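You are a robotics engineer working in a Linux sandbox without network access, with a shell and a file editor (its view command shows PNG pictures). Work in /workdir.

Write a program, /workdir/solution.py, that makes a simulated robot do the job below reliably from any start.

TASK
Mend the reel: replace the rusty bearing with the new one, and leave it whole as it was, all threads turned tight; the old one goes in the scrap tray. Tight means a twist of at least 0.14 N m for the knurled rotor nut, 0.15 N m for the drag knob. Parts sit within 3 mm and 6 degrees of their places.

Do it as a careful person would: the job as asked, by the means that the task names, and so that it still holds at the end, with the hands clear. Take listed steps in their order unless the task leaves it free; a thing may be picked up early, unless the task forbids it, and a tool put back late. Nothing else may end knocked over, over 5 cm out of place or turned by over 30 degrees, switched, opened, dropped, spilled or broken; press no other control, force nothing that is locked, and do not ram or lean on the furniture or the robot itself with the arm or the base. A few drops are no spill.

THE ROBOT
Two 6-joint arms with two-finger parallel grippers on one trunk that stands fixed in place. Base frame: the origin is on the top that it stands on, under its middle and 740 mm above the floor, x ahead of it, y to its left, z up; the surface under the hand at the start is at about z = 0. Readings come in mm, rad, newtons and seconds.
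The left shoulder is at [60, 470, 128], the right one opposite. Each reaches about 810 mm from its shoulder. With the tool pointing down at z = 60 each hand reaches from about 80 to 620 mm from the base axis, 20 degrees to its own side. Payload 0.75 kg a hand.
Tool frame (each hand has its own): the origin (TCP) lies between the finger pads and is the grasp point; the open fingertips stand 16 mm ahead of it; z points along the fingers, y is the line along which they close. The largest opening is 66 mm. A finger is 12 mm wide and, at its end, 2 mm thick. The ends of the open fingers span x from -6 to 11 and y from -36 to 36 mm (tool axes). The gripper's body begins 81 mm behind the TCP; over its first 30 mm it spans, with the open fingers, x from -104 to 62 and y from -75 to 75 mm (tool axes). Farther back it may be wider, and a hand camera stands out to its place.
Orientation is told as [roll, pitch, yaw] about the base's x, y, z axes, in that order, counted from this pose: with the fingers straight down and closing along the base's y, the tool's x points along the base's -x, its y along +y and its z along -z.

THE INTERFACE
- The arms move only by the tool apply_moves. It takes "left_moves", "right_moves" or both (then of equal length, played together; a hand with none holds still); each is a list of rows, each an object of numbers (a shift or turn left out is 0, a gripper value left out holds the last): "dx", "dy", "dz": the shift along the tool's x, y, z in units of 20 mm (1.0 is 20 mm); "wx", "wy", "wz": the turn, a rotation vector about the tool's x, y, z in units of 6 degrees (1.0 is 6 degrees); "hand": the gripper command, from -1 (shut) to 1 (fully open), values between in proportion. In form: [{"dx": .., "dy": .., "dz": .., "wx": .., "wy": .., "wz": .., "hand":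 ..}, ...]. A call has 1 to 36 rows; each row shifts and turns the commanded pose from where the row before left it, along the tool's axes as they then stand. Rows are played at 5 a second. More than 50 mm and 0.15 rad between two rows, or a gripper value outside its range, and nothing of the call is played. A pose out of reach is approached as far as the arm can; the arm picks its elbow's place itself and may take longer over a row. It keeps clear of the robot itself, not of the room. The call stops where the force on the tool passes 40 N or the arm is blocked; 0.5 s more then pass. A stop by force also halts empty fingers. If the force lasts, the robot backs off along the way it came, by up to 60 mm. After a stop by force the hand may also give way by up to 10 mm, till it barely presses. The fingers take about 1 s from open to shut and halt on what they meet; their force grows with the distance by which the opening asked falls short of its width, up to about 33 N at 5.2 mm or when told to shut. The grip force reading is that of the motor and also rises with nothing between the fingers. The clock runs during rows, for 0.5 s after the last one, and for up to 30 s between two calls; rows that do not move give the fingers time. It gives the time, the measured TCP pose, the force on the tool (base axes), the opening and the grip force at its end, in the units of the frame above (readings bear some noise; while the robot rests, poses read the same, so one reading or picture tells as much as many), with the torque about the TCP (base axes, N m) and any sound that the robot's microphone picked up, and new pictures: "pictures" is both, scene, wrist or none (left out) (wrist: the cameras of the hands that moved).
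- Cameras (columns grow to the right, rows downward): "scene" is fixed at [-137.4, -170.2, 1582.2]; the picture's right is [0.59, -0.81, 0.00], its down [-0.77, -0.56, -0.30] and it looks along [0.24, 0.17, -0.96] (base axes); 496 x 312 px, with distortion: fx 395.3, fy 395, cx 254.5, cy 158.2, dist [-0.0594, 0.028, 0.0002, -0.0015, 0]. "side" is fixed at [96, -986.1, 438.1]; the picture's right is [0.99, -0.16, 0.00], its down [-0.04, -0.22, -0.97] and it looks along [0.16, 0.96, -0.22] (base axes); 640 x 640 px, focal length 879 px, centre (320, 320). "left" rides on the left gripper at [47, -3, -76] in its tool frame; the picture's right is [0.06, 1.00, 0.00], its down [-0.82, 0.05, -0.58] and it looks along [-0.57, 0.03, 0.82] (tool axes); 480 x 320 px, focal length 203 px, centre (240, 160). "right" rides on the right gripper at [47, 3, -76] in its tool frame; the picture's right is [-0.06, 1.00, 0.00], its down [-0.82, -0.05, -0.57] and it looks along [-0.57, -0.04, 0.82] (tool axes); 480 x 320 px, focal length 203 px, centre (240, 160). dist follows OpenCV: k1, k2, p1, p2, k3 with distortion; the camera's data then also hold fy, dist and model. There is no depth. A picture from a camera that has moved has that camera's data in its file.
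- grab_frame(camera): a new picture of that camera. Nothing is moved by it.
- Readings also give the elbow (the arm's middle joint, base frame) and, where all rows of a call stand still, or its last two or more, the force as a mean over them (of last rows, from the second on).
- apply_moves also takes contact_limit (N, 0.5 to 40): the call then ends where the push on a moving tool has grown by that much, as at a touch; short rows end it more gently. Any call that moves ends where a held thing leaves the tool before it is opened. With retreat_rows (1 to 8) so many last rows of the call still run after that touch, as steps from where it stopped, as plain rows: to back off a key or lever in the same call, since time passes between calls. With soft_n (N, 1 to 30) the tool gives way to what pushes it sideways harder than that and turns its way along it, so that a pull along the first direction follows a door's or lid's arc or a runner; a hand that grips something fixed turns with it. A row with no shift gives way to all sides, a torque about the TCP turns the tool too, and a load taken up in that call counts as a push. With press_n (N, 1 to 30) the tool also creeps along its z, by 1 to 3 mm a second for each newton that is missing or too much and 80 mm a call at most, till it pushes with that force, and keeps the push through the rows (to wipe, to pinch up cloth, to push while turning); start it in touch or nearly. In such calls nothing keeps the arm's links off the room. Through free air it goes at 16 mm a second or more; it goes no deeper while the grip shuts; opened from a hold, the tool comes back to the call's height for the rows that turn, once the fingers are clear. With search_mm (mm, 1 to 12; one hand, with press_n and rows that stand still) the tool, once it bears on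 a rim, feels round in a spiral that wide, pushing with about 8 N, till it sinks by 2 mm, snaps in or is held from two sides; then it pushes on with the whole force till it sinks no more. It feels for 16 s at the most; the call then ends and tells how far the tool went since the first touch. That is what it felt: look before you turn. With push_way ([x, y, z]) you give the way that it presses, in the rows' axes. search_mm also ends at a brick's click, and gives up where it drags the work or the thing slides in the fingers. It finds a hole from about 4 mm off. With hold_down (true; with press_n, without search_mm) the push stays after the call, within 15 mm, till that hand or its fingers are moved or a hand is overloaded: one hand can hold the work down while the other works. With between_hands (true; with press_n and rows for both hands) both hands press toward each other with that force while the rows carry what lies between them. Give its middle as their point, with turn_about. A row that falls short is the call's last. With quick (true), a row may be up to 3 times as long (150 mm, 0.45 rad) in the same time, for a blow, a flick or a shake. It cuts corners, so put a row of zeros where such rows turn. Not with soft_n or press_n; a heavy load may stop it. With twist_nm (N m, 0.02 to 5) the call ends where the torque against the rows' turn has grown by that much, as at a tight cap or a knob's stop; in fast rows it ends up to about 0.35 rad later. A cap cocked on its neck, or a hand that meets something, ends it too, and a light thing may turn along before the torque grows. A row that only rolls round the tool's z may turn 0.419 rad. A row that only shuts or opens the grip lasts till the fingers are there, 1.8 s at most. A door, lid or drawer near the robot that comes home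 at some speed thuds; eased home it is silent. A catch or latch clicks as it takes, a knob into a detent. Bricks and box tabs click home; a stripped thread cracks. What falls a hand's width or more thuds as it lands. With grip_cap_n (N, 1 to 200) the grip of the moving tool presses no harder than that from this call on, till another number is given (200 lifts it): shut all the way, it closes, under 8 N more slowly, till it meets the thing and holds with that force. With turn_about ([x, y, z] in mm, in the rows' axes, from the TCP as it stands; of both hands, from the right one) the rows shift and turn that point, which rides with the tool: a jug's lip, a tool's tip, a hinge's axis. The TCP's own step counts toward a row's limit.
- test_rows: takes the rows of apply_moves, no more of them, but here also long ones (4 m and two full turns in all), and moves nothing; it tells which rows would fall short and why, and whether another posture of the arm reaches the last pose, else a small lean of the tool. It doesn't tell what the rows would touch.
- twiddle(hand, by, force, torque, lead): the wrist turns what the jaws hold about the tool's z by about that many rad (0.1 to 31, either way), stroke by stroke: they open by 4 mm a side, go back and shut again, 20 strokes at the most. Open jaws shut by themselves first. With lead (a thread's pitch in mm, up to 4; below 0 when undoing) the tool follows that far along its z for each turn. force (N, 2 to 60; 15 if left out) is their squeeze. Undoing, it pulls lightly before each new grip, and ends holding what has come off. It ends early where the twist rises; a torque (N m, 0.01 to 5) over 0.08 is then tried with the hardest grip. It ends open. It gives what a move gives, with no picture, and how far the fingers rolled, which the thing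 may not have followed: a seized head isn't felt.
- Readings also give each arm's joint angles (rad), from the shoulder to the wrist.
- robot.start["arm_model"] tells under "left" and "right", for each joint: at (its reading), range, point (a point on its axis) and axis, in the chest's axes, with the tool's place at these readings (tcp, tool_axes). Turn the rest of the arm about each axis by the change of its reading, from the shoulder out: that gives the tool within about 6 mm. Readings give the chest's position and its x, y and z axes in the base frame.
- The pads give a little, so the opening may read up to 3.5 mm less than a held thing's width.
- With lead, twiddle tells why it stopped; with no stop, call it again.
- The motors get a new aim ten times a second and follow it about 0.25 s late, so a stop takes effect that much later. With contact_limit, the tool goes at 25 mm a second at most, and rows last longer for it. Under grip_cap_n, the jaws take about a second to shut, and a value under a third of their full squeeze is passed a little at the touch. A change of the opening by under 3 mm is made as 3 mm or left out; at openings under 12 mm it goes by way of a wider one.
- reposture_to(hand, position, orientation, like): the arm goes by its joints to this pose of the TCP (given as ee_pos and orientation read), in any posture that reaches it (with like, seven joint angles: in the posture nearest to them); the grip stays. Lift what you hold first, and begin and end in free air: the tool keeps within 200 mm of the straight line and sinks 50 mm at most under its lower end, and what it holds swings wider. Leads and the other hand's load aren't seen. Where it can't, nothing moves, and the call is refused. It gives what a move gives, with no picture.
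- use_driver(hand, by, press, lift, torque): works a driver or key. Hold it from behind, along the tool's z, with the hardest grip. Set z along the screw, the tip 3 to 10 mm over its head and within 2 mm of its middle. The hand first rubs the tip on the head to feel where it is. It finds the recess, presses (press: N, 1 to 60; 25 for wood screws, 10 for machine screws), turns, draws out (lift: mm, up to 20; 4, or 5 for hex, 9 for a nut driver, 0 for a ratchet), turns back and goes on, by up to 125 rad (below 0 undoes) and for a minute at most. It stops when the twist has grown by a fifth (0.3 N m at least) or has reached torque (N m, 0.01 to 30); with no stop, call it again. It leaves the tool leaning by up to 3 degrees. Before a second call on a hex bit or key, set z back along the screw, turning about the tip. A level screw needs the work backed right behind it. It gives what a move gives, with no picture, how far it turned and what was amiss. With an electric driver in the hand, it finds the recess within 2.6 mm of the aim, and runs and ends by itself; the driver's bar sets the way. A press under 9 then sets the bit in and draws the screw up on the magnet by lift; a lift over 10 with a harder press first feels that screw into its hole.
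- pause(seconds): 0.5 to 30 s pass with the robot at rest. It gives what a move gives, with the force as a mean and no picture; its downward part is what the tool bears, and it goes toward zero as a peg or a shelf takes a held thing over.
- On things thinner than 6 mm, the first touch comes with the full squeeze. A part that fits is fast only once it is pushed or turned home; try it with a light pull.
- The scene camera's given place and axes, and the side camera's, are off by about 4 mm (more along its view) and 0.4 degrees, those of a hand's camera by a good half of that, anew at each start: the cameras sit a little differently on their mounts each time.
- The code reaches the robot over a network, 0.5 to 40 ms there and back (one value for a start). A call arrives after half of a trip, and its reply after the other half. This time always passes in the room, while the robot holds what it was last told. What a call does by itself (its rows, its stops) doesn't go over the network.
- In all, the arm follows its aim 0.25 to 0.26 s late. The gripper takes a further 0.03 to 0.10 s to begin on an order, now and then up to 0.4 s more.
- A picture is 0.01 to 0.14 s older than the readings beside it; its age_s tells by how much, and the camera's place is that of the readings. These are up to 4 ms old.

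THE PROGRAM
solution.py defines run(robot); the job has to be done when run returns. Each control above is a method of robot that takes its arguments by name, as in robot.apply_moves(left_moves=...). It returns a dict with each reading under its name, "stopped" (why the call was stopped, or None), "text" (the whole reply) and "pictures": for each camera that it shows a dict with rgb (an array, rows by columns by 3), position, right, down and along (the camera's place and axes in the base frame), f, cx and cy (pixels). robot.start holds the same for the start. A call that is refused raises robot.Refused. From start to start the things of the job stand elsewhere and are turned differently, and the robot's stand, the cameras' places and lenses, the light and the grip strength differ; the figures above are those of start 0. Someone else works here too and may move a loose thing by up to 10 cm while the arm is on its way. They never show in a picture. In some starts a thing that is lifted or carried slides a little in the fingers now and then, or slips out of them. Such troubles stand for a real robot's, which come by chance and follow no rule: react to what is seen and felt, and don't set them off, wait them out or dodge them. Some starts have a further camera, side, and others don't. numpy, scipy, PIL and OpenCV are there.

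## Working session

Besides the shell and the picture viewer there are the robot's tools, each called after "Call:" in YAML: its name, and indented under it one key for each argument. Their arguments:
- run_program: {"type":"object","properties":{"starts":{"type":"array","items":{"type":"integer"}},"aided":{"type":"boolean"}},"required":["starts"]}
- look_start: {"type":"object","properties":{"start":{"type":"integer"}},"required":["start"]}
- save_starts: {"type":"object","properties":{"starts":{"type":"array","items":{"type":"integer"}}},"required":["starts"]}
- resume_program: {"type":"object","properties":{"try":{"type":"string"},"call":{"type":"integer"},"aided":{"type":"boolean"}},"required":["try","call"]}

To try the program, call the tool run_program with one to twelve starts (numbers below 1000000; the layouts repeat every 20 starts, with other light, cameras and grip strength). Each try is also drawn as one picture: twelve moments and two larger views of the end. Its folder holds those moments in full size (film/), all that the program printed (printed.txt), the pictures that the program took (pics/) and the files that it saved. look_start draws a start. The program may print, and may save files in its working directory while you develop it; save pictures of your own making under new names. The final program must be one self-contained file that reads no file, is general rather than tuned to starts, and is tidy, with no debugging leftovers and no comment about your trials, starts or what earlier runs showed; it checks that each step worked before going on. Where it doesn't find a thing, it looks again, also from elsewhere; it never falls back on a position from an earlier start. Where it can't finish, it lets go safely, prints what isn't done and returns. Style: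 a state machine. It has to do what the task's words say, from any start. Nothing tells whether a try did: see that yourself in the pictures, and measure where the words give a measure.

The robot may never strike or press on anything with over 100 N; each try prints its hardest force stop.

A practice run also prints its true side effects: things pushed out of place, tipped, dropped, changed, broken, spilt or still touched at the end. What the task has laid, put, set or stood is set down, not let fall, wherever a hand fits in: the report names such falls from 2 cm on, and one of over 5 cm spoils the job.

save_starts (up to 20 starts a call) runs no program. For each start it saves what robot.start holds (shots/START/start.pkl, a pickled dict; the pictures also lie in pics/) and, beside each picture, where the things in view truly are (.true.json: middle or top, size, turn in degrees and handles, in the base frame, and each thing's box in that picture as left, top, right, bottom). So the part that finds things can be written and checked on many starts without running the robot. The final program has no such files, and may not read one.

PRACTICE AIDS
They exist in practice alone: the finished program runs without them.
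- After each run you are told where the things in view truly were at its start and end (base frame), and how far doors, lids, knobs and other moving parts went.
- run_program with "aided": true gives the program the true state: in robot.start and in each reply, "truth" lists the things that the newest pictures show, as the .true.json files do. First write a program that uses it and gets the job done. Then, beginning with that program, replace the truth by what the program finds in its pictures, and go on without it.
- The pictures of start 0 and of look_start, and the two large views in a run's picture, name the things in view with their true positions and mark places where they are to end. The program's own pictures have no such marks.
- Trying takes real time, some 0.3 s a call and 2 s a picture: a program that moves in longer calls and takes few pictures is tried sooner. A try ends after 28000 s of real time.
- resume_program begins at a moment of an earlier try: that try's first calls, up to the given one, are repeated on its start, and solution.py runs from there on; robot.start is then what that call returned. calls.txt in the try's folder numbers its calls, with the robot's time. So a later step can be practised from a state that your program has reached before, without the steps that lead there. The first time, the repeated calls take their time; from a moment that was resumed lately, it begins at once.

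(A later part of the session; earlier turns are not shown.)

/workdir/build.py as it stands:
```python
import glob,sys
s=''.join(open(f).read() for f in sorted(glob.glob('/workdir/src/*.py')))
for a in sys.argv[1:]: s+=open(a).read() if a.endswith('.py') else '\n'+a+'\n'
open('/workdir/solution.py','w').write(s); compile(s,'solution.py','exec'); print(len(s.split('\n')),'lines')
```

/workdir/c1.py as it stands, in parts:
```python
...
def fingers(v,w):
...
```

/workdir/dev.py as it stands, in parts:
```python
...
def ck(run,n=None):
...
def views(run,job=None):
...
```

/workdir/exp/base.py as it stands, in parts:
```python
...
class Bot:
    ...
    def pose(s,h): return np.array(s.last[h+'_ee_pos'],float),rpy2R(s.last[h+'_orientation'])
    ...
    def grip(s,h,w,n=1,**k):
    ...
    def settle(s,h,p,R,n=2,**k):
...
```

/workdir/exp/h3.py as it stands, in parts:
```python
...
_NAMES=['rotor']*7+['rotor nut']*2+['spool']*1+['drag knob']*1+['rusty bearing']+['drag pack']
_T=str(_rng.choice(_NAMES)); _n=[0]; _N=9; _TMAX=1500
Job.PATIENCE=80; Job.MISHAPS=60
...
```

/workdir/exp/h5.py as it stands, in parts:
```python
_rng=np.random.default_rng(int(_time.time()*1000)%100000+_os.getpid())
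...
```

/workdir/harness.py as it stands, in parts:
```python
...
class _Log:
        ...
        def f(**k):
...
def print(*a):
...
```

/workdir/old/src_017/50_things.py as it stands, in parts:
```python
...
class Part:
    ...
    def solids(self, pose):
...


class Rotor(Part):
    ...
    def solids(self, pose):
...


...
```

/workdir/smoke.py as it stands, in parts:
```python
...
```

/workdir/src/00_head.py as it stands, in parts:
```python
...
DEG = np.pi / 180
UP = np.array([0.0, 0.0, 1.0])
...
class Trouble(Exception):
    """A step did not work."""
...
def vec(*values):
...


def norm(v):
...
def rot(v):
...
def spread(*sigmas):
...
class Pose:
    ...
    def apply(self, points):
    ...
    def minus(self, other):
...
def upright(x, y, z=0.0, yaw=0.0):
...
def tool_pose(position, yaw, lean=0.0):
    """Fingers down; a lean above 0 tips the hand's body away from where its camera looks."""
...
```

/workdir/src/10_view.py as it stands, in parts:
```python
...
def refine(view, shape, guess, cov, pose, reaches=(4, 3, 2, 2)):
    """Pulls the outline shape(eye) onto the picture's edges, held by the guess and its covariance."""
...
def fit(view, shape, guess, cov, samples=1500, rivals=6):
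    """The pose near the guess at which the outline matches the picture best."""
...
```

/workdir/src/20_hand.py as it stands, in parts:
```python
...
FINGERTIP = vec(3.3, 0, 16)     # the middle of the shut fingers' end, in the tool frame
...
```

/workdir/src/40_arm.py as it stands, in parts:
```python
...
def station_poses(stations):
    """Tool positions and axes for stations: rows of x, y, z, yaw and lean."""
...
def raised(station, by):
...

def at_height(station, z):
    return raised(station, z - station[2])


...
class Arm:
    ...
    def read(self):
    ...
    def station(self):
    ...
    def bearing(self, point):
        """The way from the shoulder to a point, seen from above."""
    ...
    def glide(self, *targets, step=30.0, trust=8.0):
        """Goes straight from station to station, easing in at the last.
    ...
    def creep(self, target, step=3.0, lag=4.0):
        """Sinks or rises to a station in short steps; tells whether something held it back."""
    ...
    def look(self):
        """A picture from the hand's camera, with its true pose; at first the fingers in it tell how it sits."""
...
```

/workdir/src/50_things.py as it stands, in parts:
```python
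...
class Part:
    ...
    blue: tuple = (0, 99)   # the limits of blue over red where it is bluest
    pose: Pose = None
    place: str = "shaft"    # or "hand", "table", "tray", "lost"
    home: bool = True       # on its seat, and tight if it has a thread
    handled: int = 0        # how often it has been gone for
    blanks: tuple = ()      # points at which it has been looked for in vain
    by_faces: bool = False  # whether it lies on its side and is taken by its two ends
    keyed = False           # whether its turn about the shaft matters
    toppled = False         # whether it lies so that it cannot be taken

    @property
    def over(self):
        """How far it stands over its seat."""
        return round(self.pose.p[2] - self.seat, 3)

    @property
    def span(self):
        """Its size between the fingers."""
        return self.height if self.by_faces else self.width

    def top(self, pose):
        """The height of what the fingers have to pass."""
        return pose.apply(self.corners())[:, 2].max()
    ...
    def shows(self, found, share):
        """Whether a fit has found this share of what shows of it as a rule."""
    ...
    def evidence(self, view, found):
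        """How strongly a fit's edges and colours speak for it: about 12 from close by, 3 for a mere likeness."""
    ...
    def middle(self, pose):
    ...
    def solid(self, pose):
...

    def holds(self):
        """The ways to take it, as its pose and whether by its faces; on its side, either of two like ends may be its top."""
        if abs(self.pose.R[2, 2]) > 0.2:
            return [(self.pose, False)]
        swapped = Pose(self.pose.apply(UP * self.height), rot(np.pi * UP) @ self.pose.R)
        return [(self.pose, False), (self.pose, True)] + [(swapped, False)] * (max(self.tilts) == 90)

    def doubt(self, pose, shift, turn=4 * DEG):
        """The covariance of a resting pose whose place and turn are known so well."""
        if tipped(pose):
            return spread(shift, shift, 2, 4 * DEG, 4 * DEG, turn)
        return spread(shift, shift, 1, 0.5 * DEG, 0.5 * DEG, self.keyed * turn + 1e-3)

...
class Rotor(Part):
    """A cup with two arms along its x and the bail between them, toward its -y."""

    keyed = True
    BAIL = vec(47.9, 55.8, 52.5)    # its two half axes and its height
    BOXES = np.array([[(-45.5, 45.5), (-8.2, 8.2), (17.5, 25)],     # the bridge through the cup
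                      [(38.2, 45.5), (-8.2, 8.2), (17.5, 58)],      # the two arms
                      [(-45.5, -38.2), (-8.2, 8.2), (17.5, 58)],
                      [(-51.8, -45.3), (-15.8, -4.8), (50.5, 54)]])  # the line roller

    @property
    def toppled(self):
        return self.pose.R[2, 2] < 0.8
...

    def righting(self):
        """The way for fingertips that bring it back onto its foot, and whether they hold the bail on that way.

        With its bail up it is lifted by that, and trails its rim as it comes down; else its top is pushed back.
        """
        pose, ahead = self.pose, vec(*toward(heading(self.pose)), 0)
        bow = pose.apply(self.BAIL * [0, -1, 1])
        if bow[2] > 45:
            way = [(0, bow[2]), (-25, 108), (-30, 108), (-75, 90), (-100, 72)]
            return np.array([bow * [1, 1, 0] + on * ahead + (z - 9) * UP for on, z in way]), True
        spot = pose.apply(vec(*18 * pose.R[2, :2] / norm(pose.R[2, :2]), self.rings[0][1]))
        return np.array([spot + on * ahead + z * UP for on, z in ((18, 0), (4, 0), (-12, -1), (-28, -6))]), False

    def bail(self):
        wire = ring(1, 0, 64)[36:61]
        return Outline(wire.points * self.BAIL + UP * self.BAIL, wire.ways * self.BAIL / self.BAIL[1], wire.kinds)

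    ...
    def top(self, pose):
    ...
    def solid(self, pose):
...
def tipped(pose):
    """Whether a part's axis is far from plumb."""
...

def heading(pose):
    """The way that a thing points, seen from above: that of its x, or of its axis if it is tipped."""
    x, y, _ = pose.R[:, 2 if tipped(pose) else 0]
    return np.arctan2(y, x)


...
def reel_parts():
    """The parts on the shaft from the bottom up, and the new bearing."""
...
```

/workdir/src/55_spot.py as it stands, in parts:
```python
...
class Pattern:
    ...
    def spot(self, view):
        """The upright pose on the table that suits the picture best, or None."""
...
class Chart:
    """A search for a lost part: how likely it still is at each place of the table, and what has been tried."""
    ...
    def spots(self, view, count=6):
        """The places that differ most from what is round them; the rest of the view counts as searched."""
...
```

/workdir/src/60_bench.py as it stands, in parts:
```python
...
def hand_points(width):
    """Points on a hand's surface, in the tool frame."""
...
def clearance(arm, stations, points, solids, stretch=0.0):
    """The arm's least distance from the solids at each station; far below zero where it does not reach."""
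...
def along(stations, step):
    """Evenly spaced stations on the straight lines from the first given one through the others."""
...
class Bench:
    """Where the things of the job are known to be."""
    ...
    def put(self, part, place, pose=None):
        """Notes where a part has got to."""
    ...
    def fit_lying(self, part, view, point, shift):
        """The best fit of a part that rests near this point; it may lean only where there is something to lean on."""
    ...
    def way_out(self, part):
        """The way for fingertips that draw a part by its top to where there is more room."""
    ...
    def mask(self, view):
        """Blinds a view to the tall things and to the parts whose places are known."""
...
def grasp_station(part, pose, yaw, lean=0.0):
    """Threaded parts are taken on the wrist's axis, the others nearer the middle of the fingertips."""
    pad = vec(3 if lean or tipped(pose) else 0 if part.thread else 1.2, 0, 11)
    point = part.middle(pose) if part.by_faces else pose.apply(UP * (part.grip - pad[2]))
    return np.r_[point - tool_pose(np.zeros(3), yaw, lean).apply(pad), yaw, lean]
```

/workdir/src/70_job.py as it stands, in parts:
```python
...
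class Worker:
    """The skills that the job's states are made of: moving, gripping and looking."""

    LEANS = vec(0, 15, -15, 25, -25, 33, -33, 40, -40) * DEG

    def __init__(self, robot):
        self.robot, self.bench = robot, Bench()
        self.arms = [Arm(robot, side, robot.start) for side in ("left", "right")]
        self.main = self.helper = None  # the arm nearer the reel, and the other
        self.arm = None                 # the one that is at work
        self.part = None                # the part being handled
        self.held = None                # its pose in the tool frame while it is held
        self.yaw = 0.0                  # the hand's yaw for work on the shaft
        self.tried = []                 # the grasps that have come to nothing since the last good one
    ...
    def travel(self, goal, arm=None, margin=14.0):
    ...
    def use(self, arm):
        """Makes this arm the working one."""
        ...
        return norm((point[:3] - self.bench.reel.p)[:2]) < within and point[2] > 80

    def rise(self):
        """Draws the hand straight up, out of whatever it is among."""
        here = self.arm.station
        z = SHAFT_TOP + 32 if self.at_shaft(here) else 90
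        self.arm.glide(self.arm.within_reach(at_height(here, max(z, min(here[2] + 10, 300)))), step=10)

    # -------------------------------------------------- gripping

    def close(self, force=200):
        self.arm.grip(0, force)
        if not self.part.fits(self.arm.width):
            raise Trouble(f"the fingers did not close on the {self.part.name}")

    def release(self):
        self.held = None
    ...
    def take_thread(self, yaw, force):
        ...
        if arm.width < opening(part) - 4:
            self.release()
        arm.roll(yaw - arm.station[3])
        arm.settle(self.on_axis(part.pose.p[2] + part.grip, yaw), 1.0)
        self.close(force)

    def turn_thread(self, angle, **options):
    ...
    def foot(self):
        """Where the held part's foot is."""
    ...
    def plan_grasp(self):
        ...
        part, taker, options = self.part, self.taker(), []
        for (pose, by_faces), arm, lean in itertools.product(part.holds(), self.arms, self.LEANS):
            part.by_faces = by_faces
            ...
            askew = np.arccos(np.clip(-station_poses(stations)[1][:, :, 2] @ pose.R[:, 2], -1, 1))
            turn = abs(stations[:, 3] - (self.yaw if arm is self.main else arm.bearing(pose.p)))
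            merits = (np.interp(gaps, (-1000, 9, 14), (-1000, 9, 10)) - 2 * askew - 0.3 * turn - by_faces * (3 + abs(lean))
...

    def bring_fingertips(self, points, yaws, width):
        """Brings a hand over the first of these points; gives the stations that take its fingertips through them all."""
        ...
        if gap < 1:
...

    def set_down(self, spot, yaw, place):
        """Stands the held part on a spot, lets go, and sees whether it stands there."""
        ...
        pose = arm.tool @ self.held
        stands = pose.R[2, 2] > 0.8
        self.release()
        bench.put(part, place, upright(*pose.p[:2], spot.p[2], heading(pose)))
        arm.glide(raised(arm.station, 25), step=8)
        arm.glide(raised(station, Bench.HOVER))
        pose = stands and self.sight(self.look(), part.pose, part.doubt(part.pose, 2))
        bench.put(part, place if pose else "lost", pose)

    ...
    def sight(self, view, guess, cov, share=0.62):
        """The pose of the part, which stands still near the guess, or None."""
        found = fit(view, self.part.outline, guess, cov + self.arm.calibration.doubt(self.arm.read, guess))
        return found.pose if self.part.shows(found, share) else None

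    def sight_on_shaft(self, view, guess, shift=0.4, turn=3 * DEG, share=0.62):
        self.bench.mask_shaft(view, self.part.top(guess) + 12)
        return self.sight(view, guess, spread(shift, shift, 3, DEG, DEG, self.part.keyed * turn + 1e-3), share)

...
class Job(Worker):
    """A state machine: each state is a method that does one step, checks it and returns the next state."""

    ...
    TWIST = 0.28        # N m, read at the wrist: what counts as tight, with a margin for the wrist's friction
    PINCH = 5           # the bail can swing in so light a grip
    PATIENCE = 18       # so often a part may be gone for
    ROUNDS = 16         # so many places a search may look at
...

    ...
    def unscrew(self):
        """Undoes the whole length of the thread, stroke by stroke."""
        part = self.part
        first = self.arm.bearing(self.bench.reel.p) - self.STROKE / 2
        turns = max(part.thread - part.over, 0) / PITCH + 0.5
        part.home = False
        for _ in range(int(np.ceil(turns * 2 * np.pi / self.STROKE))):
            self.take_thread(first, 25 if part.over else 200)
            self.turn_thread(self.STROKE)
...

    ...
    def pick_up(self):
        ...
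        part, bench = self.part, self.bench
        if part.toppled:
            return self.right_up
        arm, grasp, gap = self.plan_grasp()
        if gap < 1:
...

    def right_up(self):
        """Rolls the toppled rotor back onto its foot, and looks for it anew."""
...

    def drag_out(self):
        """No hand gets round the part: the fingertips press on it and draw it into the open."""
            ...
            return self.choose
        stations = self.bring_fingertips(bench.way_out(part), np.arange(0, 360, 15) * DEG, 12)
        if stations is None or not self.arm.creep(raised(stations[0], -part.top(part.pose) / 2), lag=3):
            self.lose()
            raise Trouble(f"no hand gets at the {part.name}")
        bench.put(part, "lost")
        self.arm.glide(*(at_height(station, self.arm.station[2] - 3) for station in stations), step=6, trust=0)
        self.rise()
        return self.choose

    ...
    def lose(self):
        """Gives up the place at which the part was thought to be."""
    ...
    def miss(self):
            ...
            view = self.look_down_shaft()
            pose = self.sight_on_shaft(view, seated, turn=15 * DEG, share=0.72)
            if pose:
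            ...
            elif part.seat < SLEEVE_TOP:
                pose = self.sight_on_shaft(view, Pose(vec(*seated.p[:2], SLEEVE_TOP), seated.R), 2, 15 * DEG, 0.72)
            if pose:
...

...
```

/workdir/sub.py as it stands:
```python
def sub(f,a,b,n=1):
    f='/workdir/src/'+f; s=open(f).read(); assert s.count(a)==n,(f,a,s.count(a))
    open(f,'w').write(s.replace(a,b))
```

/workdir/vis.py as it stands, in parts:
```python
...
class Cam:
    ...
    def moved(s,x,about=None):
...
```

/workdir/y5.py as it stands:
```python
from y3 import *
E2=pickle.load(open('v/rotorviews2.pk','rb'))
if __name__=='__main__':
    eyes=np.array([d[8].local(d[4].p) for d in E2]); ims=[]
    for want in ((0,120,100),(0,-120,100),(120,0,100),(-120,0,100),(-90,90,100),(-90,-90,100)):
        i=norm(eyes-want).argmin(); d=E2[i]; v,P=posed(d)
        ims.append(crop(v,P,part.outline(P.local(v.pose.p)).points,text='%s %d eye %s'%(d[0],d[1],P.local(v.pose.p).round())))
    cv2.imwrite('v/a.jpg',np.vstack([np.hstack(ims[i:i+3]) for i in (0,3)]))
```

```bash
cd /workdir; python - <<'E'
from sub import sub
sub('50_things.py','''        """The covariance of a resting pose whose place and turn are known so well."""''','''        """The covariance of a resting pose whose place and, if it is tipped, whose heading are known so well."""''')
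sub('50_things.py','''0.5 * DEG, 0.5 * DEG, self.keyed * turn + 1e-3)''','''0.5 * DEG, 0.5 * DEG, self.turn_doubt)''')
sub('50_things.py','''    toppled = False         # whether it lies so that it cannot be taken
''','''    turn_doubt = 1e-3       # how far that turn is searched for in a picture
    toppled = False         # whether it lies so that it cannot be taken
''')
sub('50_things.py','''    keyed = True
''','''    keyed, turn_doubt = True, 13 * DEG
''')
sub('70_job.py','''    def sight_on_shaft(self, view, guess, shift=0.4, turn=3 * DEG, share=0.62):''','''    def sight_on_shaft(self, view, guess, shift=0.4, share=0.62):''')
sub('70_job.py','''self.part.keyed * turn + 1e-3), share)''','''self.part.turn_doubt), share)''')
sub('70_job.py','''seated, turn=15 * DEG, share=0.72)''','''seated, share=0.72)''')
sub('70_job.py','''seated.R), 2, 15 * DEG, 0.72)''','''seated.R), 2, 0.72)''')
E
cat > y9.py <<'E'
from y5 import *
rng=np.random.default_rng(1); res=[]
for d in [d for d in D if d[2]=='sight'][::2]+E2:
    v=mk(d); P=fit(v,part.outline,d[8],spread(4,4,3,DEG,DEG,DEG),1500,4).pose
    for dl in (0,rng.choice([-24,24])):
        g=P.moved(vec(*rng.normal(0,2.5,2),0,0,0,dl*DEG)); f=fit(v,part.outline,g,part.doubt(g,5)+spread(1.5,1.5,1.5,.5*DEG,.5*DEG,.5*DEG))
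        e=f.pose.minus(P); res.append((dl,norm(e[:2]),abs(e[5])/DEG,f.support))
        if res[-1][2]>2 or res[-1][1]>1: print(d[:3],np.round(res[-1],2))
res=np.array(res); print(len(res),np.percentile(res[:,1:],[5,50,95,100],axis=0))
E
timeout 570 python y9.py; cat src/55_spot.py | sed -n 60,160p
```

```text
('022_start23', 246, 'sight') [-24.     0.46   4.86   0.55]
('022_start30', 456, 'sight') [-24.     0.23   2.65   0.67]
('022_start30', 524, 'sight') [-24.     0.09   3.24   0.65]
('022_start31', 300, 'sight') [-24.     0.16  25.04   0.51]
('022_start38', 478, 'sight') [-24.     2.54   1.75   0.52]
('024_start45', 239, 'sight') [24.    1.92  1.12  0.56]
('024_start45', 434, 'sight') [-24.     0.12   2.73   0.6 ]
('024_start54', 291, 'sight') [24.    0.29  5.34  0.66]
('024_start56', 503, 'sight') [-24.     0.28   5.97   0.53]
('031_start61', 500, 'sight') [-24.     0.14  12.59   0.58]
('031_start62', 286, 'sight') [24.    0.21 17.8   0.44]
('031_start64', 427, 'sight') [24.    0.19 25.14  0.43]
('031_start71', 535, 'sight') [-24.     0.09  27.41   0.57]
('024_start47', 398, 'other') [24.    0.19  2.87  0.55]
('024_start48', 483, 'other') [24.    0.06  8.1   0.59]
('025_start40', 317, 'other') [-24.     0.33  11.05   0.57]
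('025_start40', 320, 'other') [24.    0.37  2.32  0.67]
('025_start40', 322, 'other') [24.    0.46  3.06  0.6 ]
('025_start46', 306, 'other') [-24.     0.2    8.34   0.6 ]
('028_start54', 302, 'other') [-24.     0.24   4.28   0.74]
('028_start54', 305, 'other') [-24.     0.26   4.15   0.66]
('028_start54', 310, 'other') [24.    0.21  3.75  0.53]
('028_start54', 337, 'other') [-24.     0.55   3.47   0.72]
('028_start54', 340, 'other') [24.    0.13 24.15  0.57]
('028_start54', 343, 'other') [24.    0.47 24.43  0.56]
('030_start48', 345, 'other') [24.    0.21 24.51  0.51]
('031_start64', 317, 'other') [-24.     0.03  29.33   0.63]
('031_start71', 466, 'other') [24.    0.01 23.6   0.57]
('031_start71', 478, 'other') [24.    0.74 15.09  0.53]
230 [[ 0.03  0.01  0.56]
 [ 0.13  0.12  0.72]
 [ 0.57  9.83  0.79]
 [ 2.54 29.33  0.83]]
        low, high = np.transpose(WORK_AREA)
        seeds = seeds[((seeds[:, :2] > low) & (seeds[:, :2] < high)).all(1)]
        if not len(seeds):
            return None
        places = np.c_[random.choice(seeds, 4000)[:, :2], random.uniform(-self.turn, self.turn, 4000)]
        size = np.ptp(points[:, 1])
        for scatter in (0.2, 0.12, 0.07, 0.04, 0.02, 0.01):
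            best = places[np.argsort(-self.score(view, labels, places))[:50]]
            noise = random.standard_normal((1000, 3)) * vec(size, size, 2) * scatter
            places = np.r_[best, np.tile(best, (20, 1)) + noise]
        scores = self.score(view, labels, places)
        x, y, yaw = places[scores.argmax()]
        return upright(x, y, 0, yaw) if scores.max() > self.enough else None


def leaflet_face(points):
    """Points on the leaflet's sloping face, from their distances up it and across it."""
    up, across, _ = points.T
    return np.c_[LEAFLET_FRONT + up * np.cos(LEAFLET_SLOPE), across, up * np.sin(LEAFLET_SLOPE)]


def leaflet_solids(leaflet):
    return [Solid(leaflet, (LEAFLET_FRONT, 97), (-210, 210), 4, 268, (1 / np.tan(LEAFLET_SLOPE), 0.15))]


LEAFLET_FRONT, LEAFLET_SLOPE = -96.0, 62 * DEG
PATTERNS = {
    "reel": Pattern("green", [(grid((-33, 123), (-58, 58), 12, 6), {"green": 1, "wood": -0.5}),
                              (border((-45, 136), (-70, 70), 10, 4), {"green": -1}),
                              (grid((-15, 15), (-15, 15), 10, 195), {"dark": 0.2, "grey": 0.2, "blue": 0.2, "green": -0.2}),
                              (grid((93, 107), (-7, 7), 7, CORK[2]), {"wood": 0.2, "green": -0.2})], 0.5),
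    "tray": Pattern("red", [(grid((-55, 55), (-45, 45), 10, 24), {"red": 1}),
                            (border((-67, 67), (-57, 57), 10, 24), {"red": -0.7})], 0.6),
    "new bearing": Pattern("grey", [(ring(9, 16, 16).points, {"blue": 1, "grey": 0.7}),
                                    (ring(24, 4, 24).points, {"wood": 1, "green": 0.8, "red": 0.8, "grey": -1})], 1.3),
    "leaflet": Pattern("white", [(leaflet_face(grid((8, 289), (-202, 202), 25)), {"white": 1, "wood": -1}),
                                 (leaflet_face(border((-10, 307), (-220, 220), 16)), {"white": -0.5})], 0.25, 60 * DEG)}


# ---------------------------------------------------------------- searching the table for a part

class Chart:
    """A search for a lost part: how likely it still is at each place of the table, and what has been tried."""

    CELL = 2.5

    def __init__(self, part, solids):
        self.part = part
        self.points = np.moveaxis(np.mgrid[-170:640:self.CELL, -560:680:self.CELL, 10:11], 0, -1)[:, :, 0]
        self.hope = np.exp(-norm((self.points - part.pose.p)[..., :2]) / 120) + 0.01
        for solid in solids:
            self.hope[solid.distance(self.points) < 0] = 0
        self.eyes = []      # where the camera has been
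        self.suspects = []  # points that are worth a closer look
        self.rounds = 0
        self.compared = False

    def near(self, point, radius):
        return norm((self.points - point)[..., :2]) < radius

    def worth(self, points):
        """The weight of a sign at these points: less far from where the part was last, or where it was not found."""
        blanks = sum(norm((points - blank)[..., :2]) < 0.6 * self.part.width for blank in self.part.blanks)
        return 0.5 ** blanks * np.interp(norm((points - self.part.pose.p)[..., :2]), (120, 500), (1, 0.7))

    def next_point(self):
        """The place to look at next."""
        hope = cv2.GaussianBlur(self.hope, (0, 0), 30 / self.CELL) * np.sqrt(self.hope)
        point = self.points[np.unravel_index(hope.argmax(), hope.shape)]
        self.hope[self.near(point, 40)] *= 0.3
        return point

    def compare(self, before, after):
        """Raises the hope where a fixed camera's second view differs from its first over about the part's size."""
        pixels, size = after.project(self.points), self.part.width / self.CELL
        change = cv2.remap(np.log((after.rgb + 10) / (before.rgb + 10)), np.float32(pixels), None, cv2.INTER_LINEAR)
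        change *= (before.sees(pixels) & after.sees(pixels))[..., None]
        change = norm(cv2.GaussianBlur(change, (0, 0), size / 4) - cv2.GaussianBlur(change, (0, 0), size))
        self.hope += 300 * np.maximum(change - 0.1, 0)
        self.compared = True

    def spots(self, view, count=6):
        """The places that differ most from what is round them; the rest of the view counts as searched."""
        pixels, size = view.project(self.points), self.part.width
        seen = view.sees(pixels) & (norm(self.points - view.pose.p) < 480)
        self.hope[seen] *= 0.1
        if not seen.any():
            return
        image = np.uint8(cv2.remap(view.rgb, np.float32(pixels), None, cv2.INTER_LINEAR))
        image[~seen] = np.median(image[seen], 0)
        usual = cv2.medianBlur(image, 2 * int(1.2 * size / self.CELL) + 1)
        odd = np.minimum(norm(np.log((image + 10.0) / (usual + 10.0))), 0.8) * seen
        odd = cv2.GaussianBlur(odd, (0, 0), size / self.CELL / 4) * self.worth(self.points)
        for _ in range(count):
            if odd.max() > 0.11:
                point = self.points[np.unravel_index(odd.argmax(), odd.shape)]
                odd[self.near(point, size)] = 0
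                yield point
```

```bash
cd /workdir; python - <<'E'
from sub import sub
sub('50_things.py','''        """The covariance of a resting pose whose place and, if it is tipped, whose heading are known so well."""''','''        """The covariance of a resting pose whose place and turn are known so well."""''')
sub('50_things.py','''0.5 * DEG, 0.5 * DEG, self.turn_doubt)''','''0.5 * DEG, 0.5 * DEG, self.keyed * turn + 1e-3)''')
sub('50_things.py','''    turn_doubt = 1e-3       # how far that turn is searched for in a picture
''','')
sub('50_things.py','''    keyed, turn_doubt = True, 13 * DEG
''','''    keyed = True
''')
sub('70_job.py','''self.part.turn_doubt), share)''','''self.part.keyed * 4 * DEG + 1e-3), share)''')
sub('70_job.py','''        found = fit(view, self.part.outline, guess, cov + self.arm.calibration.doubt(self.arm.read, guess))
        return found.pose if self.part.shows(found, share) else None
''','''        part = self.part
        found = fit(view, part.outline, guess, cov + self.arm.calibration.doubt(self.arm.read, guess))
        if part.keyed:
            found = part.fit_turn(view, found.pose)
        return found.pose if part.shows(found, share) else None
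''')
sub('50_things.py','''    def righting(self):''','''    def fit_turn(self, view, pose):
        """Its round cup matches a picture at any turn, so that is searched for apart, once the cup has been found."""
        ways = np.kron(np.eye(2), pose.R)
        return fit(view, self.outline, pose, ways @ spread(0.4, 0.4, 0.4, DEG / 3, DEG / 3, 25 * DEG) @ ways.T, 400)

    def righting(self):''')
E
sed -i 's/spread(1.5,1.5,1.5,.5\*DEG,.5\*DEG,.5\*DEG))/spread(1.5,1.5,1.5,.5*DEG,.5*DEG,.5*DEG)); f=part.fit_turn(v,f.pose)/' y9.py; timeout 570 python y9.py
```

```text
('024_start47', 293, 'sight') [24.    0.31 26.42  0.42]
('031_start67', 243, 'sight') [-24.     0.21  26.02   0.55]
('025_start40', 320, 'other') [24.    0.32 25.23  0.54]
('028_start54', 340, 'other') [24.    0.08 24.24  0.6 ]
('028_start54', 343, 'other') [24.    0.24 24.25  0.59]
('031_start64', 317, 'other') [0.   0.19 2.44 0.78]
('031_start71', 466, 'other') [0.   0.17 2.21 0.75]
('031_start71', 466, 'other') [24.    0.15  9.09  0.61]
230 [[ 0.05  0.01  0.63]
 [ 0.18  0.09  0.73]
 [ 0.52  0.78  0.8 ]
 [ 0.93 26.42  0.84]]
```

```bash
cd /workdir; python - <<'E'
from sub import sub
sub('50_things.py','''        ways = np.kron(np.eye(2), pose.R)
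        return fit(view, self.outline, pose, ways @ spread(0.4, 0.4, 0.4, DEG / 3, DEG / 3, 25 * DEG) @ ways.T, 400)
''','''        ways = np.kron(np.eye(2), pose.R)
        cov = ways @ spread(0.4, 0.4, 0.4, DEG / 3, DEG / 3, 25 * DEG) @ ways.T
        return max((refine(view, self.outline, pose, cov, pose @ upright(0, 0, 0, turn * DEG))
                    for turn in range(-50, 51, 5)), key=lambda found: found.merit)
''')
E
timeout 570 python y9.py
cat > y10.py <<'E'
from dev import *
import re
ev=[]
for run in ('031_start60','031_start62','031_start65','031_start67','031_start68','031_start70'):
    job=ck(run); part=job.bench.parts[1]; k=0
    for n,a,v,r in views(run,job):
        if not (100<n<230) : continue
        k+=1
        if k%3: continue
        j=ck(run,n); b=j.bench; rp=b.parts[1]; b.mask(v); p2=reel_parts()[0][1]; p2.pose=upright(200,200)
        ch=Chart(p2,[s for s in b.solids() if s.top>10])
        for pt in ch.spots(v):
            f=b.fit_lying(p2,v,pt,11); ev.append(p2.evidence(v,f))
    print(run,len(ev),np.sort(ev)[-8:],flush=True)
E
timeout 500 python y10.py
```

```text
('022_start44', 507, 'sight') [-24.     1.11   0.12   0.63]
('025_start46', 309, 'other') [0.   0.05 3.27 0.74]
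('031_start64', 317, 'other') [-24.     0.22   2.88   0.74]
('031_start71', 466, 'other') [0.   0.17 2.21 0.75]
('031_start71', 466, 'other') [24.    0.19  2.83  0.66]
230 [[0.04 0.   0.65]
 [0.17 0.07 0.73]
 [0.52 0.66 0.79]
 [1.11 3.27 0.84]]
031_start60 18 [0.   0.   0.   0.   0.   0.04 0.4  1.88]
031_start62 30 [0.   0.   0.   0.   0.04 0.08 0.4  1.88]
031_start65 42 [0.22 0.28 0.39 0.4  0.42 1.04 1.78 1.88]
031_start67 60 [0.39 0.4  0.42 0.82 0.9  1.04 1.78 1.88]
031_start68 78 [0.39 0.4  0.42 0.82 0.9  1.04 1.78 1.88]
031_start70 96 [0.39 0.4  0.42 0.82 0.9  1.04 1.78 1.88]
```

```bash
cd /workdir; cat exp/h5.py; python - <<'E'
from sub import sub
import re
s=open('src/50_things.py').read()
a=s.index("    def righting(self):"); b=s.index("    def bail(self):")
s=s[:a]+s[b:]
open('src/50_things.py','w').write(s)
sub('50_things.py','''    @property
    def toppled(self):
        return self.pose.R[2, 2] < 0.8

''','''    def holds(self):
        """Once it has toppled it is taken by its skirt, from the side, since its arms are in the way from its top."""
        return [(self.pose, False, 70 * DEG * toppled(self.pose))]

    def grip_point(self, pose):
        return pose.apply(3 * UP) if toppled(pose) else super().grip_point(pose)

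''')
sub('50_things.py','''    toppled = False         # whether it lies so that it cannot be taken
''','')
sub('50_things.py','''        """The ways to take it, as its pose and whether by its faces; on its side, either of two like ends may be its top."""
        if abs(self.pose.R[2, 2]) > 0.2:
            return [(self.pose, False)]
        swapped = Pose(self.pose.apply(UP * self.height), rot(np.pi * UP) @ self.pose.R)
        return [(self.pose, False), (self.pose, True)] + [(swapped, False)] * (max(self.tilts) == 90)
''','''        """The ways to take it: its pose, whether by its faces, and the least angle between its axis and the hand's.

        When it lies on its side, either of two like ends may be its top.
        """
        if abs(self.pose.R[2, 2]) > 0.2:
            return [(self.pose, False, 0)]
        swapped = Pose(self.pose.apply(UP * self.height), rot(np.pi * UP) @ self.pose.R)
        return [(self.pose, False, 0), (self.pose, True, 0)] + [(swapped, False, 0)] * (max(self.tilts) == 90)

    def grip_point(self, pose):
        """The point of its axis that is to lie between the finger pads."""
        return self.middle(pose) if self.by_faces else pose.apply(UP * (self.grip - PAD))
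''')
sub('50_things.py','''def heading(pose):''','''def toppled(pose):
    """Whether a part is tipped too far to fall back onto its foot."""
    return pose.R[2, 2] < 0.8


def heading(pose):''')
sub('60_bench.py','''    pad = vec(3 if lean or tipped(pose) else 0 if part.thread else 1.2, 0, 11)
    point = part.middle(pose) if part.by_faces else pose.apply(UP * (part.grip - pad[2]))
    return np.r_[point - tool_pose(np.zeros(3), yaw, lean).apply(pad), yaw, lean]''','''    pad = vec(3 if lean or tipped(pose) else 0 if part.thread else 1.2, 0, PAD)
    return np.r_[part.grip_point(pose) - tool_pose(np.zeros(3), yaw, lean).apply(pad), yaw, lean]''')
sub('40_arm.py','''def at_height(station, z):''','''def backed(station, by):
    """The station drawn back along the fingers."""
    return station - np.r_[by * station_poses(station)[1][:, 2], 0, 0]


def at_height(station, z):''')
s=open('src/70_job.py').read()
a=s.index("    def right_up(self):"); b=s.index("    def drag_out(self):")
s=s[:a]+s[b:]
open('src/70_job.py','w').write(s)
sub('70_job.py','''        if part.toppled:
            return self.right_up
''','')
sub('70_job.py','''    PINCH = 5           # the bail can swing in so light a grip
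''','')
sub('70_job.py','''for (pose, by_faces), arm, lean in''','''for (pose, by_faces, least), arm, lean in''')
sub('70_job.py','''            turn = abs(stations[:, 3] - (self.yaw if''','''            gaps[askew < least] = -1000
            turn = abs(stations[:, 3] - (self.yaw if''')
sub('70_job.py','''        stands = pose.R[2, 2] > 0.8
        self.release()
        bench.put(part, place, upright(*pose.p[:2], spot.p[2], heading(pose)))
        arm.glide(raised(arm.station, 25), step=8)
        arm.glide(raised(station, Bench.HOVER))
        pose = stands and self.sight(self.look(), part.pose, part.doubt(part.pose, 2))
''','''        self.release()
        bench.put(part, place, upright(*pose.p[:2], spot.p[2], heading(pose)))
        self.draw_back(station)
        pose = not toppled(pose) and self.sight(self.look(), part.pose, part.doubt(part.pose, 2))
''')
sub('70_job.py','''    # -------------------------------------------------- gripping
''','''    def draw_back(self, station):
        """Takes the open hand away from the part: along the fingers, on which it may lean, if there is room."""
        arm, way = self.arm, along([station, backed(station, Bench.HOVER)], 10)
        room = clearance(arm, way, hand_points(arm.width), self.bench.solids(without=self.part)).min() > 4
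        away = backed if room else raised
        arm.glide(away(arm.station, 25), step=8)
        arm.glide(away(station, Bench.HOVER), step=10 if abs(station[4]) > 5 * DEG else 30)

    # -------------------------------------------------- gripping
''')
E
cat src/20_hand.py
```

```text
_rng=np.random.default_rng(int(_time.time()*1000)%100000+_os.getpid())
_NAMES=['rotor']*7+['rotor nut']*2+['spool']*1+['drag knob']*1+['rusty bearing']+['drag pack']
_T='rotor'; _n=[0]; _N=9; _TMAX=1400
Job.PATIENCE=80; Job.MISHAPS=60
def _true(job,name):
    N={'rotor':'reel rotor','spool':'loaded spool','rotor nut':'knurled rotor nut'}.get(name,name)
    t=job.robot.truth.get(N); return t and {k:t[k] for k in ('centre','yaw','tilt','n')}
_deliver=Job.deliver; _choose=Job.choose
def _dl(job):
    a=job.arm; part=job.part
    if part.name!=_T or abs(job.tilt_in_hand())>5*DEG or a is not job.main: return _deliver(job)
    _force[0]=_rng.random()<.15
    if _n[0]: _say('REGAINED',job.robot.n,_T); part.handled=0
    if _n[0]>=_N or job.robot.last['t']>_TMAX: return job.withdraw
    _n[0]+=1; b=job.bench; pts=np.vstack([hand_points(a.width),job.held.apply(part.corners())])
    Job.PINCH=float(_rng.choice([4,6,10])); ang=_rng.choice([80,95,95,-65])*DEG
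    b.shunned=[patch(vec(0,0,0),200),patch(vec(60,470,0),200)]
    spot=b.free_spot(part,lambda s:[(a,0,[job.yaw_for_reel()])],lambda s:norm(s-[300,330,0]),(70,50,40,30,22,14)); b.shunned=[]
    job.travel(job.station_for(spot.p+UP*70,job.yaw_for_reel()))
    ax=(a.tool@job.held).R[:,0]; aim=a.aim; a.send(a.rows_to(Pose(aim.p,rot(-ax*ang)@aim.R))); a.send(a.rows_to(Pose(aim.p-UP*25,a.aim.R))); a.send([{'hand':1.},{'dz':0.},{'dz':0.}])
    _say('DROP',job.robot.n,part.name,vec(0,0,Job.PINCH),ang/DEG); a.send(a.rows_to(Pose(aim.p+UP*90-a.aim.R[:,2]*50,a.aim.R))+a.rows_to(Pose(aim.p+UP*90,aim.R))); raise Trouble('injected')
_dl.__name__='deliver'; Job.deliver=_dl
def _ch(job):
    p=[p for p in job.bench.parts if p.name==_T][0]
    if _n[0] and not any(q.place=='lost' for q in job.bench.parts):
        job.part=p; p.handled+=1
        if p.handled>12: return job.withdraw
        if p.place=='shaft': _say('FOUND on shaft',p.pose.p); p.over; return job.reach_round
        job.bench.put(p,'table'); return job.pick_up
    return _choose(job)
_ch.__name__='choose'; Job.choose=_ch
_ins=Job.inspect
def _in2(job):
    r=_ins(job)
    if job.part.place=='table': _say('FOUND',job.part.name,job.part.middle(job.part.pose),'tilt %.0f'%(np.arccos(np.clip(job.part.pose.R[2,2],-1,1))/DEG),'true',_true(job,job.part.name))
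    return r
_in2.__name__='inspect'; Job.inspect=_in2
_wd=Job.withdraw
def _wd2(job):
    _say('FOUND at last', _T, _true(job,_T)); return _wd(job)
_wd2.__name__='withdraw'; Job.withdraw=_wd2
_cmp=Chart.compare
def _cmp2(ch,a,b):
    h=ch.hope.copy(); _cmp(ch,a,b); d=(ch.hope-h)/300+.1; out=[]
    for _ in range(5):
        i=np.unravel_index(d.argmax(),d.shape)
        if d[i]>.1001: out.append((ch.points[i][:2].round(),round(float(d[i]),2))); d[ch.near(ch.points[i],40)]=0
    _say('  changes',out); _pk.dump((a.rgb,a.blind,b.rgb,b.blind),open('cmp%d.pk'%_J[0].robot.n,'wb'))
Chart.compare=_cmp2

_force=[False]; _pg=Worker.plan_grasp
def _pg2(job):
    r=_pg(job)
    if _force[0]: _force[0]=False; return r[0],r[1],0
    return r
Worker.plan_grasp=_pg2


# ---------------------------------------------------------------- the hand in its own picture

FINGERTIP = vec(3.3, 0, 16)     # the middle of the shut fingers' end, in the tool frame


def finger_outline(width):
    """The edges that a hand's camera sees of its two fingers, in the tool frame."""
    def finger(side):
        y = side * (width / 2 - 0.1)
        return (edge((-2.2, y + side * 0.2, 14), (-17.9, y + side * 4.6, -29), 16)
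                + edge((0, y, 16), (6.7, y, 16), 10)
                + edge((8.4, y + side * 2.55, 15), (12.6, y + side * 11.85, -6), 16))
    return finger(-1) + finger(1)


def blind_fingers(view, tool, width):
    """Marks the part of the picture that the fingers cover."""
    for side in (-1, 1):
        corners = vec((8.7, -0.5, 16.5), (-2, -0.5, 16.5), (-36, 8.5, -72), (-20, 90, -60), (22, 90, -40), (22, 30, -40))
        corners[:, 1] = side * (corners[:, 1] + width / 2)
        cv2.fillPoly(view.blind, [np.int32(np.rint(view.project(tool.apply(corners))))], 1)
    view.blind = cv2.dilate(view.blind, np.ones((3, 3), np.uint8))
```

```bash
cd /workdir; python - <<'E'
from sub import sub
sub('20_hand.py','''FINGERTIP = vec(3.3, 0, 16)     # the middle of the shut fingers' end, in the tool frame
''','''FINGERTIP = vec(3.3, 0, 16)     # the middle of the shut fingers' end, in the tool frame
PAD = 11                        # parts are gripped so far ahead of the TCP
''')
s=open('src/70_job.py').read()
a=s.index("    def bring_fingertips("); b=s.index("    def set_down(")
s=s[:a]+'''    def plan_drag(self):
        """The arm, stations and clearance for fingertips that come down on the part and draw it into the open."""
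        part, way, options = self.part, self.bench.way_out(self.part), []
        way = np.vstack([vec(*way[0, :2], part.solid(part.pose).top + 12), way, way[-1] + 30 * UP])
        for arm, turn in itertools.product(self.arms, np.arange(-165, 180, 15) * DEG):
            yaw = arm.bearing(part.pose.p) + turn
            stations = np.array([(*point - tool_pose(np.zeros(3), yaw).apply(FINGERTIP), yaw, 0) for point in way])
            gap = clearance(arm, stations, hand_points(self.PRESS), self.bench.solids(without=part)).min()
            options.append((min(gap, 14) - abs(turn) - 2 * (arm is not self.arm), arm, stations[:-1], gap))
        return max(options, key=lambda option: option[0])[1:]

'''+s[b:]
open('src/70_job.py','w').write(s)
sub('70_job.py','''        stations = self.bring_fingertips(bench.way_out(part), np.arange(0, 360, 15) * DEG, 12)
        if stations is None or not self.arm.creep(raised(stations[0], -part.top(part.pose) / 2), lag=3):
            self.lose()
            raise Trouble(f"no hand gets at the {part.name}")
        bench.put(part, "lost")
        self.arm.glide(*(at_height(station, self.arm.station[2] - 3) for station in stations), step=6, trust=0)
''','''        arm, (over, *way), gap = self.plan_drag()
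        if gap > 1:
            self.use(arm)
            arm.grip(self.PRESS, 6)
            self.travel(over)
            arm.settle(over, 1.2)
        if gap <= 1 or not arm.creep(raised(way[0], -part.top(part.pose) / 2), lag=3):
            self.lose()
            raise Trouble(f"no hand gets at the {part.name}")
        bench.put(part, "lost")
        arm.glide(*(at_height(station, arm.station[2] - 3) for station in way), step=6, trust=0)
''')
sub('70_job.py','''    LEANS = vec(0, 15, -15, 25, -25, 33, -33, 40, -40) * DEG
''','''    LEANS = vec(0, 15, -15, 25, -25, 33, -33, 40, -40) * DEG
    PRESS = 12          # the opening with which the fingertips press on a part
''')
s=open('exp/h5.py').read()
s=s.replace("Job.PINCH=float(_rng.choice([4,6,10])); ang=_rng.choice([80,95,95,-65])*DEG","ang=_rng.choice([80,95,-65,-65])*DEG").replace("vec(0,0,Job.PINCH),","vec(0,0,0),").replace("_force[0]=_rng.random()<.15","_force[0]=_rng.random()<.1").replace("_TMAX=1400","_TMAX=1500")
open('exp/h5.py','w').write(s)
E
python build.py harness.py exp/h5.py && timeout 500 python -u smoke.py | tail -5; cat sl.py
```

```text
2241 lines
smoke ok
"""summary of drop loops"""
import sys,re,glob
for d in sorted(glob.glob('/workdir/runs/%s*/detail.txt'%sys.argv[1])):
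    print('\n==',d.split('/')[-2],end=' '); on=False; last=None; seen={}; first=True
    for l in open(d):
        if l.startswith('DROP'):
            w=l.split(None,2)
            if first: print(w[2].split('[')[0],end='')
            first=False; on=True; last=None; print('\n  #%s z%s:'%(w[1],re.findall(r'[-\d.]+',w[2].split('[')[1])[2].split('.')[0]),end='')
        elif not on: continue
        elif l.startswith('#'):
            n=l.split()[2]; c={'search':'s','inspect':'i','pick_up':'P','put_down':'D','drag_out':'G','miss':'m','withdraw':'' if seen.get('last') else 'W','reach_round':'R','unscrew':'U','lift_off':'L','right_up':'N'}.get(n,''); print(c,end='')
        elif l.startswith('FOUND at last') and seen.get('last'): pass
        elif l.startswith('FOUND'):
            seen['last']='at last' in l
            t=re.sub(r"[ ]+"," ",re.sub(r"[{}':,]|centre|yaw|\.\d|tilt|\.","",l.strip()[5:])); t=re.sub(r'(drag|rusty|rotor|nut|spool|knob|pack|bearing) ','',t); print(' <'+t.strip()+'>',end='')
        elif l.startswith('REGAINED'): print(' OK',end='')
        elif l.startswith('  changes'): print(' {'+re.sub(r'array|[()\s.]+(?=[^\d])|\.\]','',l[9:])[:70]+'}',end='')
        elif 'TROUBLE' in l and 'injected' not in l:
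            m=re.sub(r'in row \d+ \(\w+ hand\): the force on the tool passed its limit at (\d)\d',r'\1x',l).split('TROUBLE')[1].split('|')[0].split('; the comm')[0].split('(the read')[0]; seen[m]=seen.get(m,0)+1
            print(' !'+l.split()[0]+m if seen[m]<2 else '!' if seen[m]<5 else '',end='')
        elif 'Error' in l or 'File' in l: print('\n'+l)
```

Call:
run_program:
  starts: [40,45,48,53]
  aided: true

```text
start 40: the program ran to its end; ended at 1444 s after 767 calls; force stops 0; side effects: rl rotor was dropped, not set down; picture: runs/032_start40/film.png
truly, at the start (base frame, mm): new bearing middle [173.0, -117.0, 8.0], turned -44.0 degrees; reel rotor middle [300.0, 84.0, 120.0], turned -90.0 degrees; loaded spool middle [300.0, 100.0, 149.0], turned -90.0 degrees; drag pack middle [300.0, 100.0, 178.0], turned -90.0 degrees; drag knob middle [300.0, 100.0, 198.0], turned -90.0 degrees; scrap tray inside top [369.0, -74.0, 4.0], turned 19.0 degrees; leaflet middle [543.0, 396.0, 133.0], turned -79.0 degrees
truly, at the end (base frame, mm): new bearing middle [173.0, -117.0, 8.0], turned -44.0 degrees; reel rotor middle [343.0, 425.0, 36.0], turned 43.0 degrees; loaded spool middle [386.0, 227.0, 23.0], turned -89.0 degrees; drag pack middle [179.0, 101.0, 6.0], turned 135.0 degrees; knurled rotor nut middle [179.0, 165.0, 18.0], turned 58.0 degrees; drag knob middle [316.0, 210.0, 14.0], turned 108.0 degrees; rusty bearing middle [300.0, 99.0, 103.0], turned -90.0 degrees; scrap tray inside top [369.0, -74.0, 4.0], turned 19.0 degrees; leaflet middle [543.0, 396.0, 133.0], turned -79.0 degrees
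Not done: the rusty bearing is not in the tray; the new bearing is not
calls 767 t 1443.8

start 45: the program ran to its end; ended at 556 s after 405 calls; force stops 0; side effects: none; picture: runs/032_start45/film.png
truly, at the start (base frame, mm): new bearing middle [123.0, -35.0, 8.0], turned 79.0 degrees; reel rotor middle [250.0, 84.0, 120.0], turned -90.0 degrees; loaded spool middle [250.0, 100.0, 149.0], turned -90.0 degrees; drag pack middle [250.0, 100.0, 178.0], turned -90.0 degrees; drag knob middle [250.0, 100.0, 198.0], turned -90.0 degrees; scrap tray inside top [293.0, -237.0, 4.0], turned 4.0 degrees; scrap tray middle [293.0, -237.0, 15.0], turned 4.0 degrees; leaflet middle [415.0, 388.0, 133.0], turned -111.0 degrees
truly, at the end (base frame, mm): new bearing middle [123.0, -35.0, 8.0], turned 79.0 degrees; reel rotor middle [196.0, 378.0, 30.0], turned 178.0 degrees; loaded spool middle [131.0, 208.0, 23.0], turned -91.0 degrees; drag pack middle [215.0, 225.0, 6.0], turned -53.0 degrees; knurled rotor nut middle [84.0, 146.0, 18.0], turned 60.0 degrees; drag knob middle [131.0, 114.0, 14.0], turned -90.0 degrees; rusty bearing middle [250.0, 100.0, 103.0], turned -90.0 degrees; scrap tray inside top [293.0, -237.0, 4.0], turned 4.0 degrees; scrap tray middle [293.0, -237.0, 15.0], turned 4.0 degrees; leaflet middle [546.0, 507.0, 133.0], turned -103.0 degrees
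Not done: the rusty bearing is not in the tray; the new bearing is not
calls 405 t 555.7

start 48: the program ran to its end; ended at 1349 s after 532 calls; force stops 0; side effects: none; picture: runs/032_start48/film.png
truly, at the start (base frame, mm): new bearing middle [168.0, -3.0, 8.0], turned 152.0 degrees; reel rotor middle [300.0, 84.0, 120.0], turned -90.0 degrees; loaded spool middle [300.0, 100.0, 149.0], turned -90.0 degrees; drag pack middle [300.0, 100.0, 178.0], turned -90.0 degrees; drag knob middle [300.0, 100.0, 198.0], turned -90.0 degrees; scrap tray inside top [206.0, -155.0, 4.0], turned -63.0 degrees; leaflet middle [544.0, 457.0, 133.0], turned -98.0 degrees
truly, at the end (base frame, mm): new bearing middle [168.0, -3.0, 8.0], turned 152.0 degrees; reel rotor middle [320.0, 319.0, 30.0], turned -42.0 degrees; loaded spool middle [388.0, 218.0, 23.0], turned -105.0 degrees; drag pack middle [183.0, 121.0, 6.0], turned 120.0 degrees; knurled rotor nut middle [245.0, 233.0, 18.0], turned 89.0 degrees; drag knob middle [309.0, 217.0, 14.0], turned 94.0 degrees; rusty bearing middle [300.0, 100.0, 103.0], turned -90.0 degrees; scrap tray inside top [206.0, -155.0, 4.0], turned -63.0 degrees; leaflet middle [544.0, 457.0, 133.0], turned -98.0 degrees; scrap tray middle [206.0, -155.0, 15.0], turned -63.0 degrees
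Not done: the rusty bearing is not in the tray; the new bearing is not
calls 532 t 1348.7

start 53: the program ran to its end; ended at 1632 s after 652 calls; force stops 0; side effects: rl rotor on the floor; picture: runs/032_start53/film.png
truly, at the start (base frame, mm): new bearing middle [290.0, -113.0, 8.0], turned -60.0 degrees; reel rotor middle [300.0, 34.0, 120.0], turned -90.0 degrees; loaded spool middle [300.0, 50.0, 149.0], turned -90.0 degrees; drag pack middle [300.0, 50.0, 178.0], turned -90.0 degrees; drag knob middle [300.0, 50.0, 198.0], turned -90.0 degrees; scrap tray inside top [160.0, -13.0, 4.0], turned 48.0 degrees; leaflet middle [523.0, 418.0, 133.0], turned -102.0 degrees
truly, at the end (base frame, mm): new bearing middle [290.0, -113.0, 8.0], turned -60.0 degrees; reel rotor middle [451.0, 873.0, -704.0], turned -158.0 degrees; loaded spool middle [161.0, 130.0, 23.0], turned -90.0 degrees; drag pack middle [272.0, 178.0, 6.0], turned -55.0 degrees; knurled rotor nut middle [319.0, 209.0, 18.0], turned 52.0 degrees; drag knob middle [352.0, 161.0, 14.0], turned 145.0 degrees; rusty bearing middle [300.0, 50.0, 103.0], turned -90.0 degrees; scrap tray inside top [160.0, -13.0, 4.0], turned 48.0 degrees; leaflet middle [525.0, 418.0, 133.0], turned -102.0 degrees; scrap tray middle [160.0, -13.0, 15.0], turned 48.0 degrees
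Not done: the rusty bearing is not in the tray; the new bearing is not
calls 652 t 1632.1
```

```bash
cd /workdir; python sl.py 032
```

```text
== 032_start40 rotor 
  #287 z0:msi <[300 370 30] 0 true [286 370 30] -148 0 n 295>P OK
  #314 z0:msi <[359 405 30] 0 true [347 402 30] -136 0 n 322>P OK
  #342 z0:mssi <[243 266 20] 122 true [237 281 36] 128 118 n 353>P !#368 the fingers do not get round the rotor PDmssi <[293 351 30] 0 true [293 376 30] 89 0 n 408>P OKDP OK
  #462 z0:msi <[324 391 38] 59 true [323 391 26] -94 59 n 470>P !#491 the fingers did not close on the rotor Pmsi <[301 388 31 ] 1 true [287 391 30] -154 0 n 500>P OK
  #519 z0:msi <[357 397 31 ] 0 true [344 396 30] -144 0 n 527>P OK
  #546 z0:mssi <[183 239 23] 117 true [190 249 36] 4 118 n 557>P!P!PDmsi <[318 392 22] 117 true [321 408 36] 63 118 n 625>P!PPDmsi <[326 420 23] 119 true [330 435 36] 58 118 n 695>PPPDmsi <[337 411 23] 118 true [343 425 36] 43 118 n 764> <at last [343 425 36] 43 118 n 764>
== 032_start45 rotor 
  #275 z0: !#278 the left arm was short of its aim !!!D !#292 the left arm has no clear way D !#295 the left arm did not get through D!D! !#302 the left arm was stopped in row 3 (left hand): the arm was blocked (forearm on something outside)D! <at last [250 84 241] -90 0 n 271>D!D
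== 032_start48 rotor 
  #289 z0:mssi <[257 535 30] 0 true [267 545 30] 53 0 n 300>P OKDP OK
  #352 z0: !#355 the left arm was short of its aim !!!D !#376 the left arm did not get through D!D!D!DDP OK
  #423 z0:mssi <[271 524 30] 0 true [287 520 30] -14 0 n 434>P OK
  #453 z0:msississis {[[322, 338], 0.7,[292, 310], 0.41,[360, 352], 0.39,[440, 218], 0.25,[3}sssissssisssssssss <at last [320 319 30] -42 180 n 529>
== 032_start53 rotor 
  #271 z0:msi <[383 380 21] 119 true [375 392 36] 137 118 n 279>P !#297 the fingers do not get round the rotor P!PD !#349 the left arm was stopped in row 1 (left hand): the held thing left the toolmsi <[156 283 22] 118 true [155 297 36] 69 118 n 356>PD!msi <[111 249 30] 0 true [115 269 30] 59 0 n 396>P OKDP OK
  #448 z0:msissi <[379 326 22] 92 true [372 337 42] 160 90 n 468>P !#494 the fingers did not close on the rotor Pmsi <[363 371 22 ] 118 true [352 383 36] 146 118 n 503>PD!msi <[174 271 30] 0 true [161 291 30] 123 0 n 541>P !#556 the left arm was stopped in row 6 (left hand): the held thing left the toolmsi <[185 260 30] 1 true [173 280 30] 117 0 n 563>P OK
  #584 z0:mssiss {[[192, 605], 0.27,[222, 678], 0.25,[190, 652], 0.23,[255, 625], 0.21,[}ssssssissssssssss <at last [451 873 -704] -158 118 n 649>
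```

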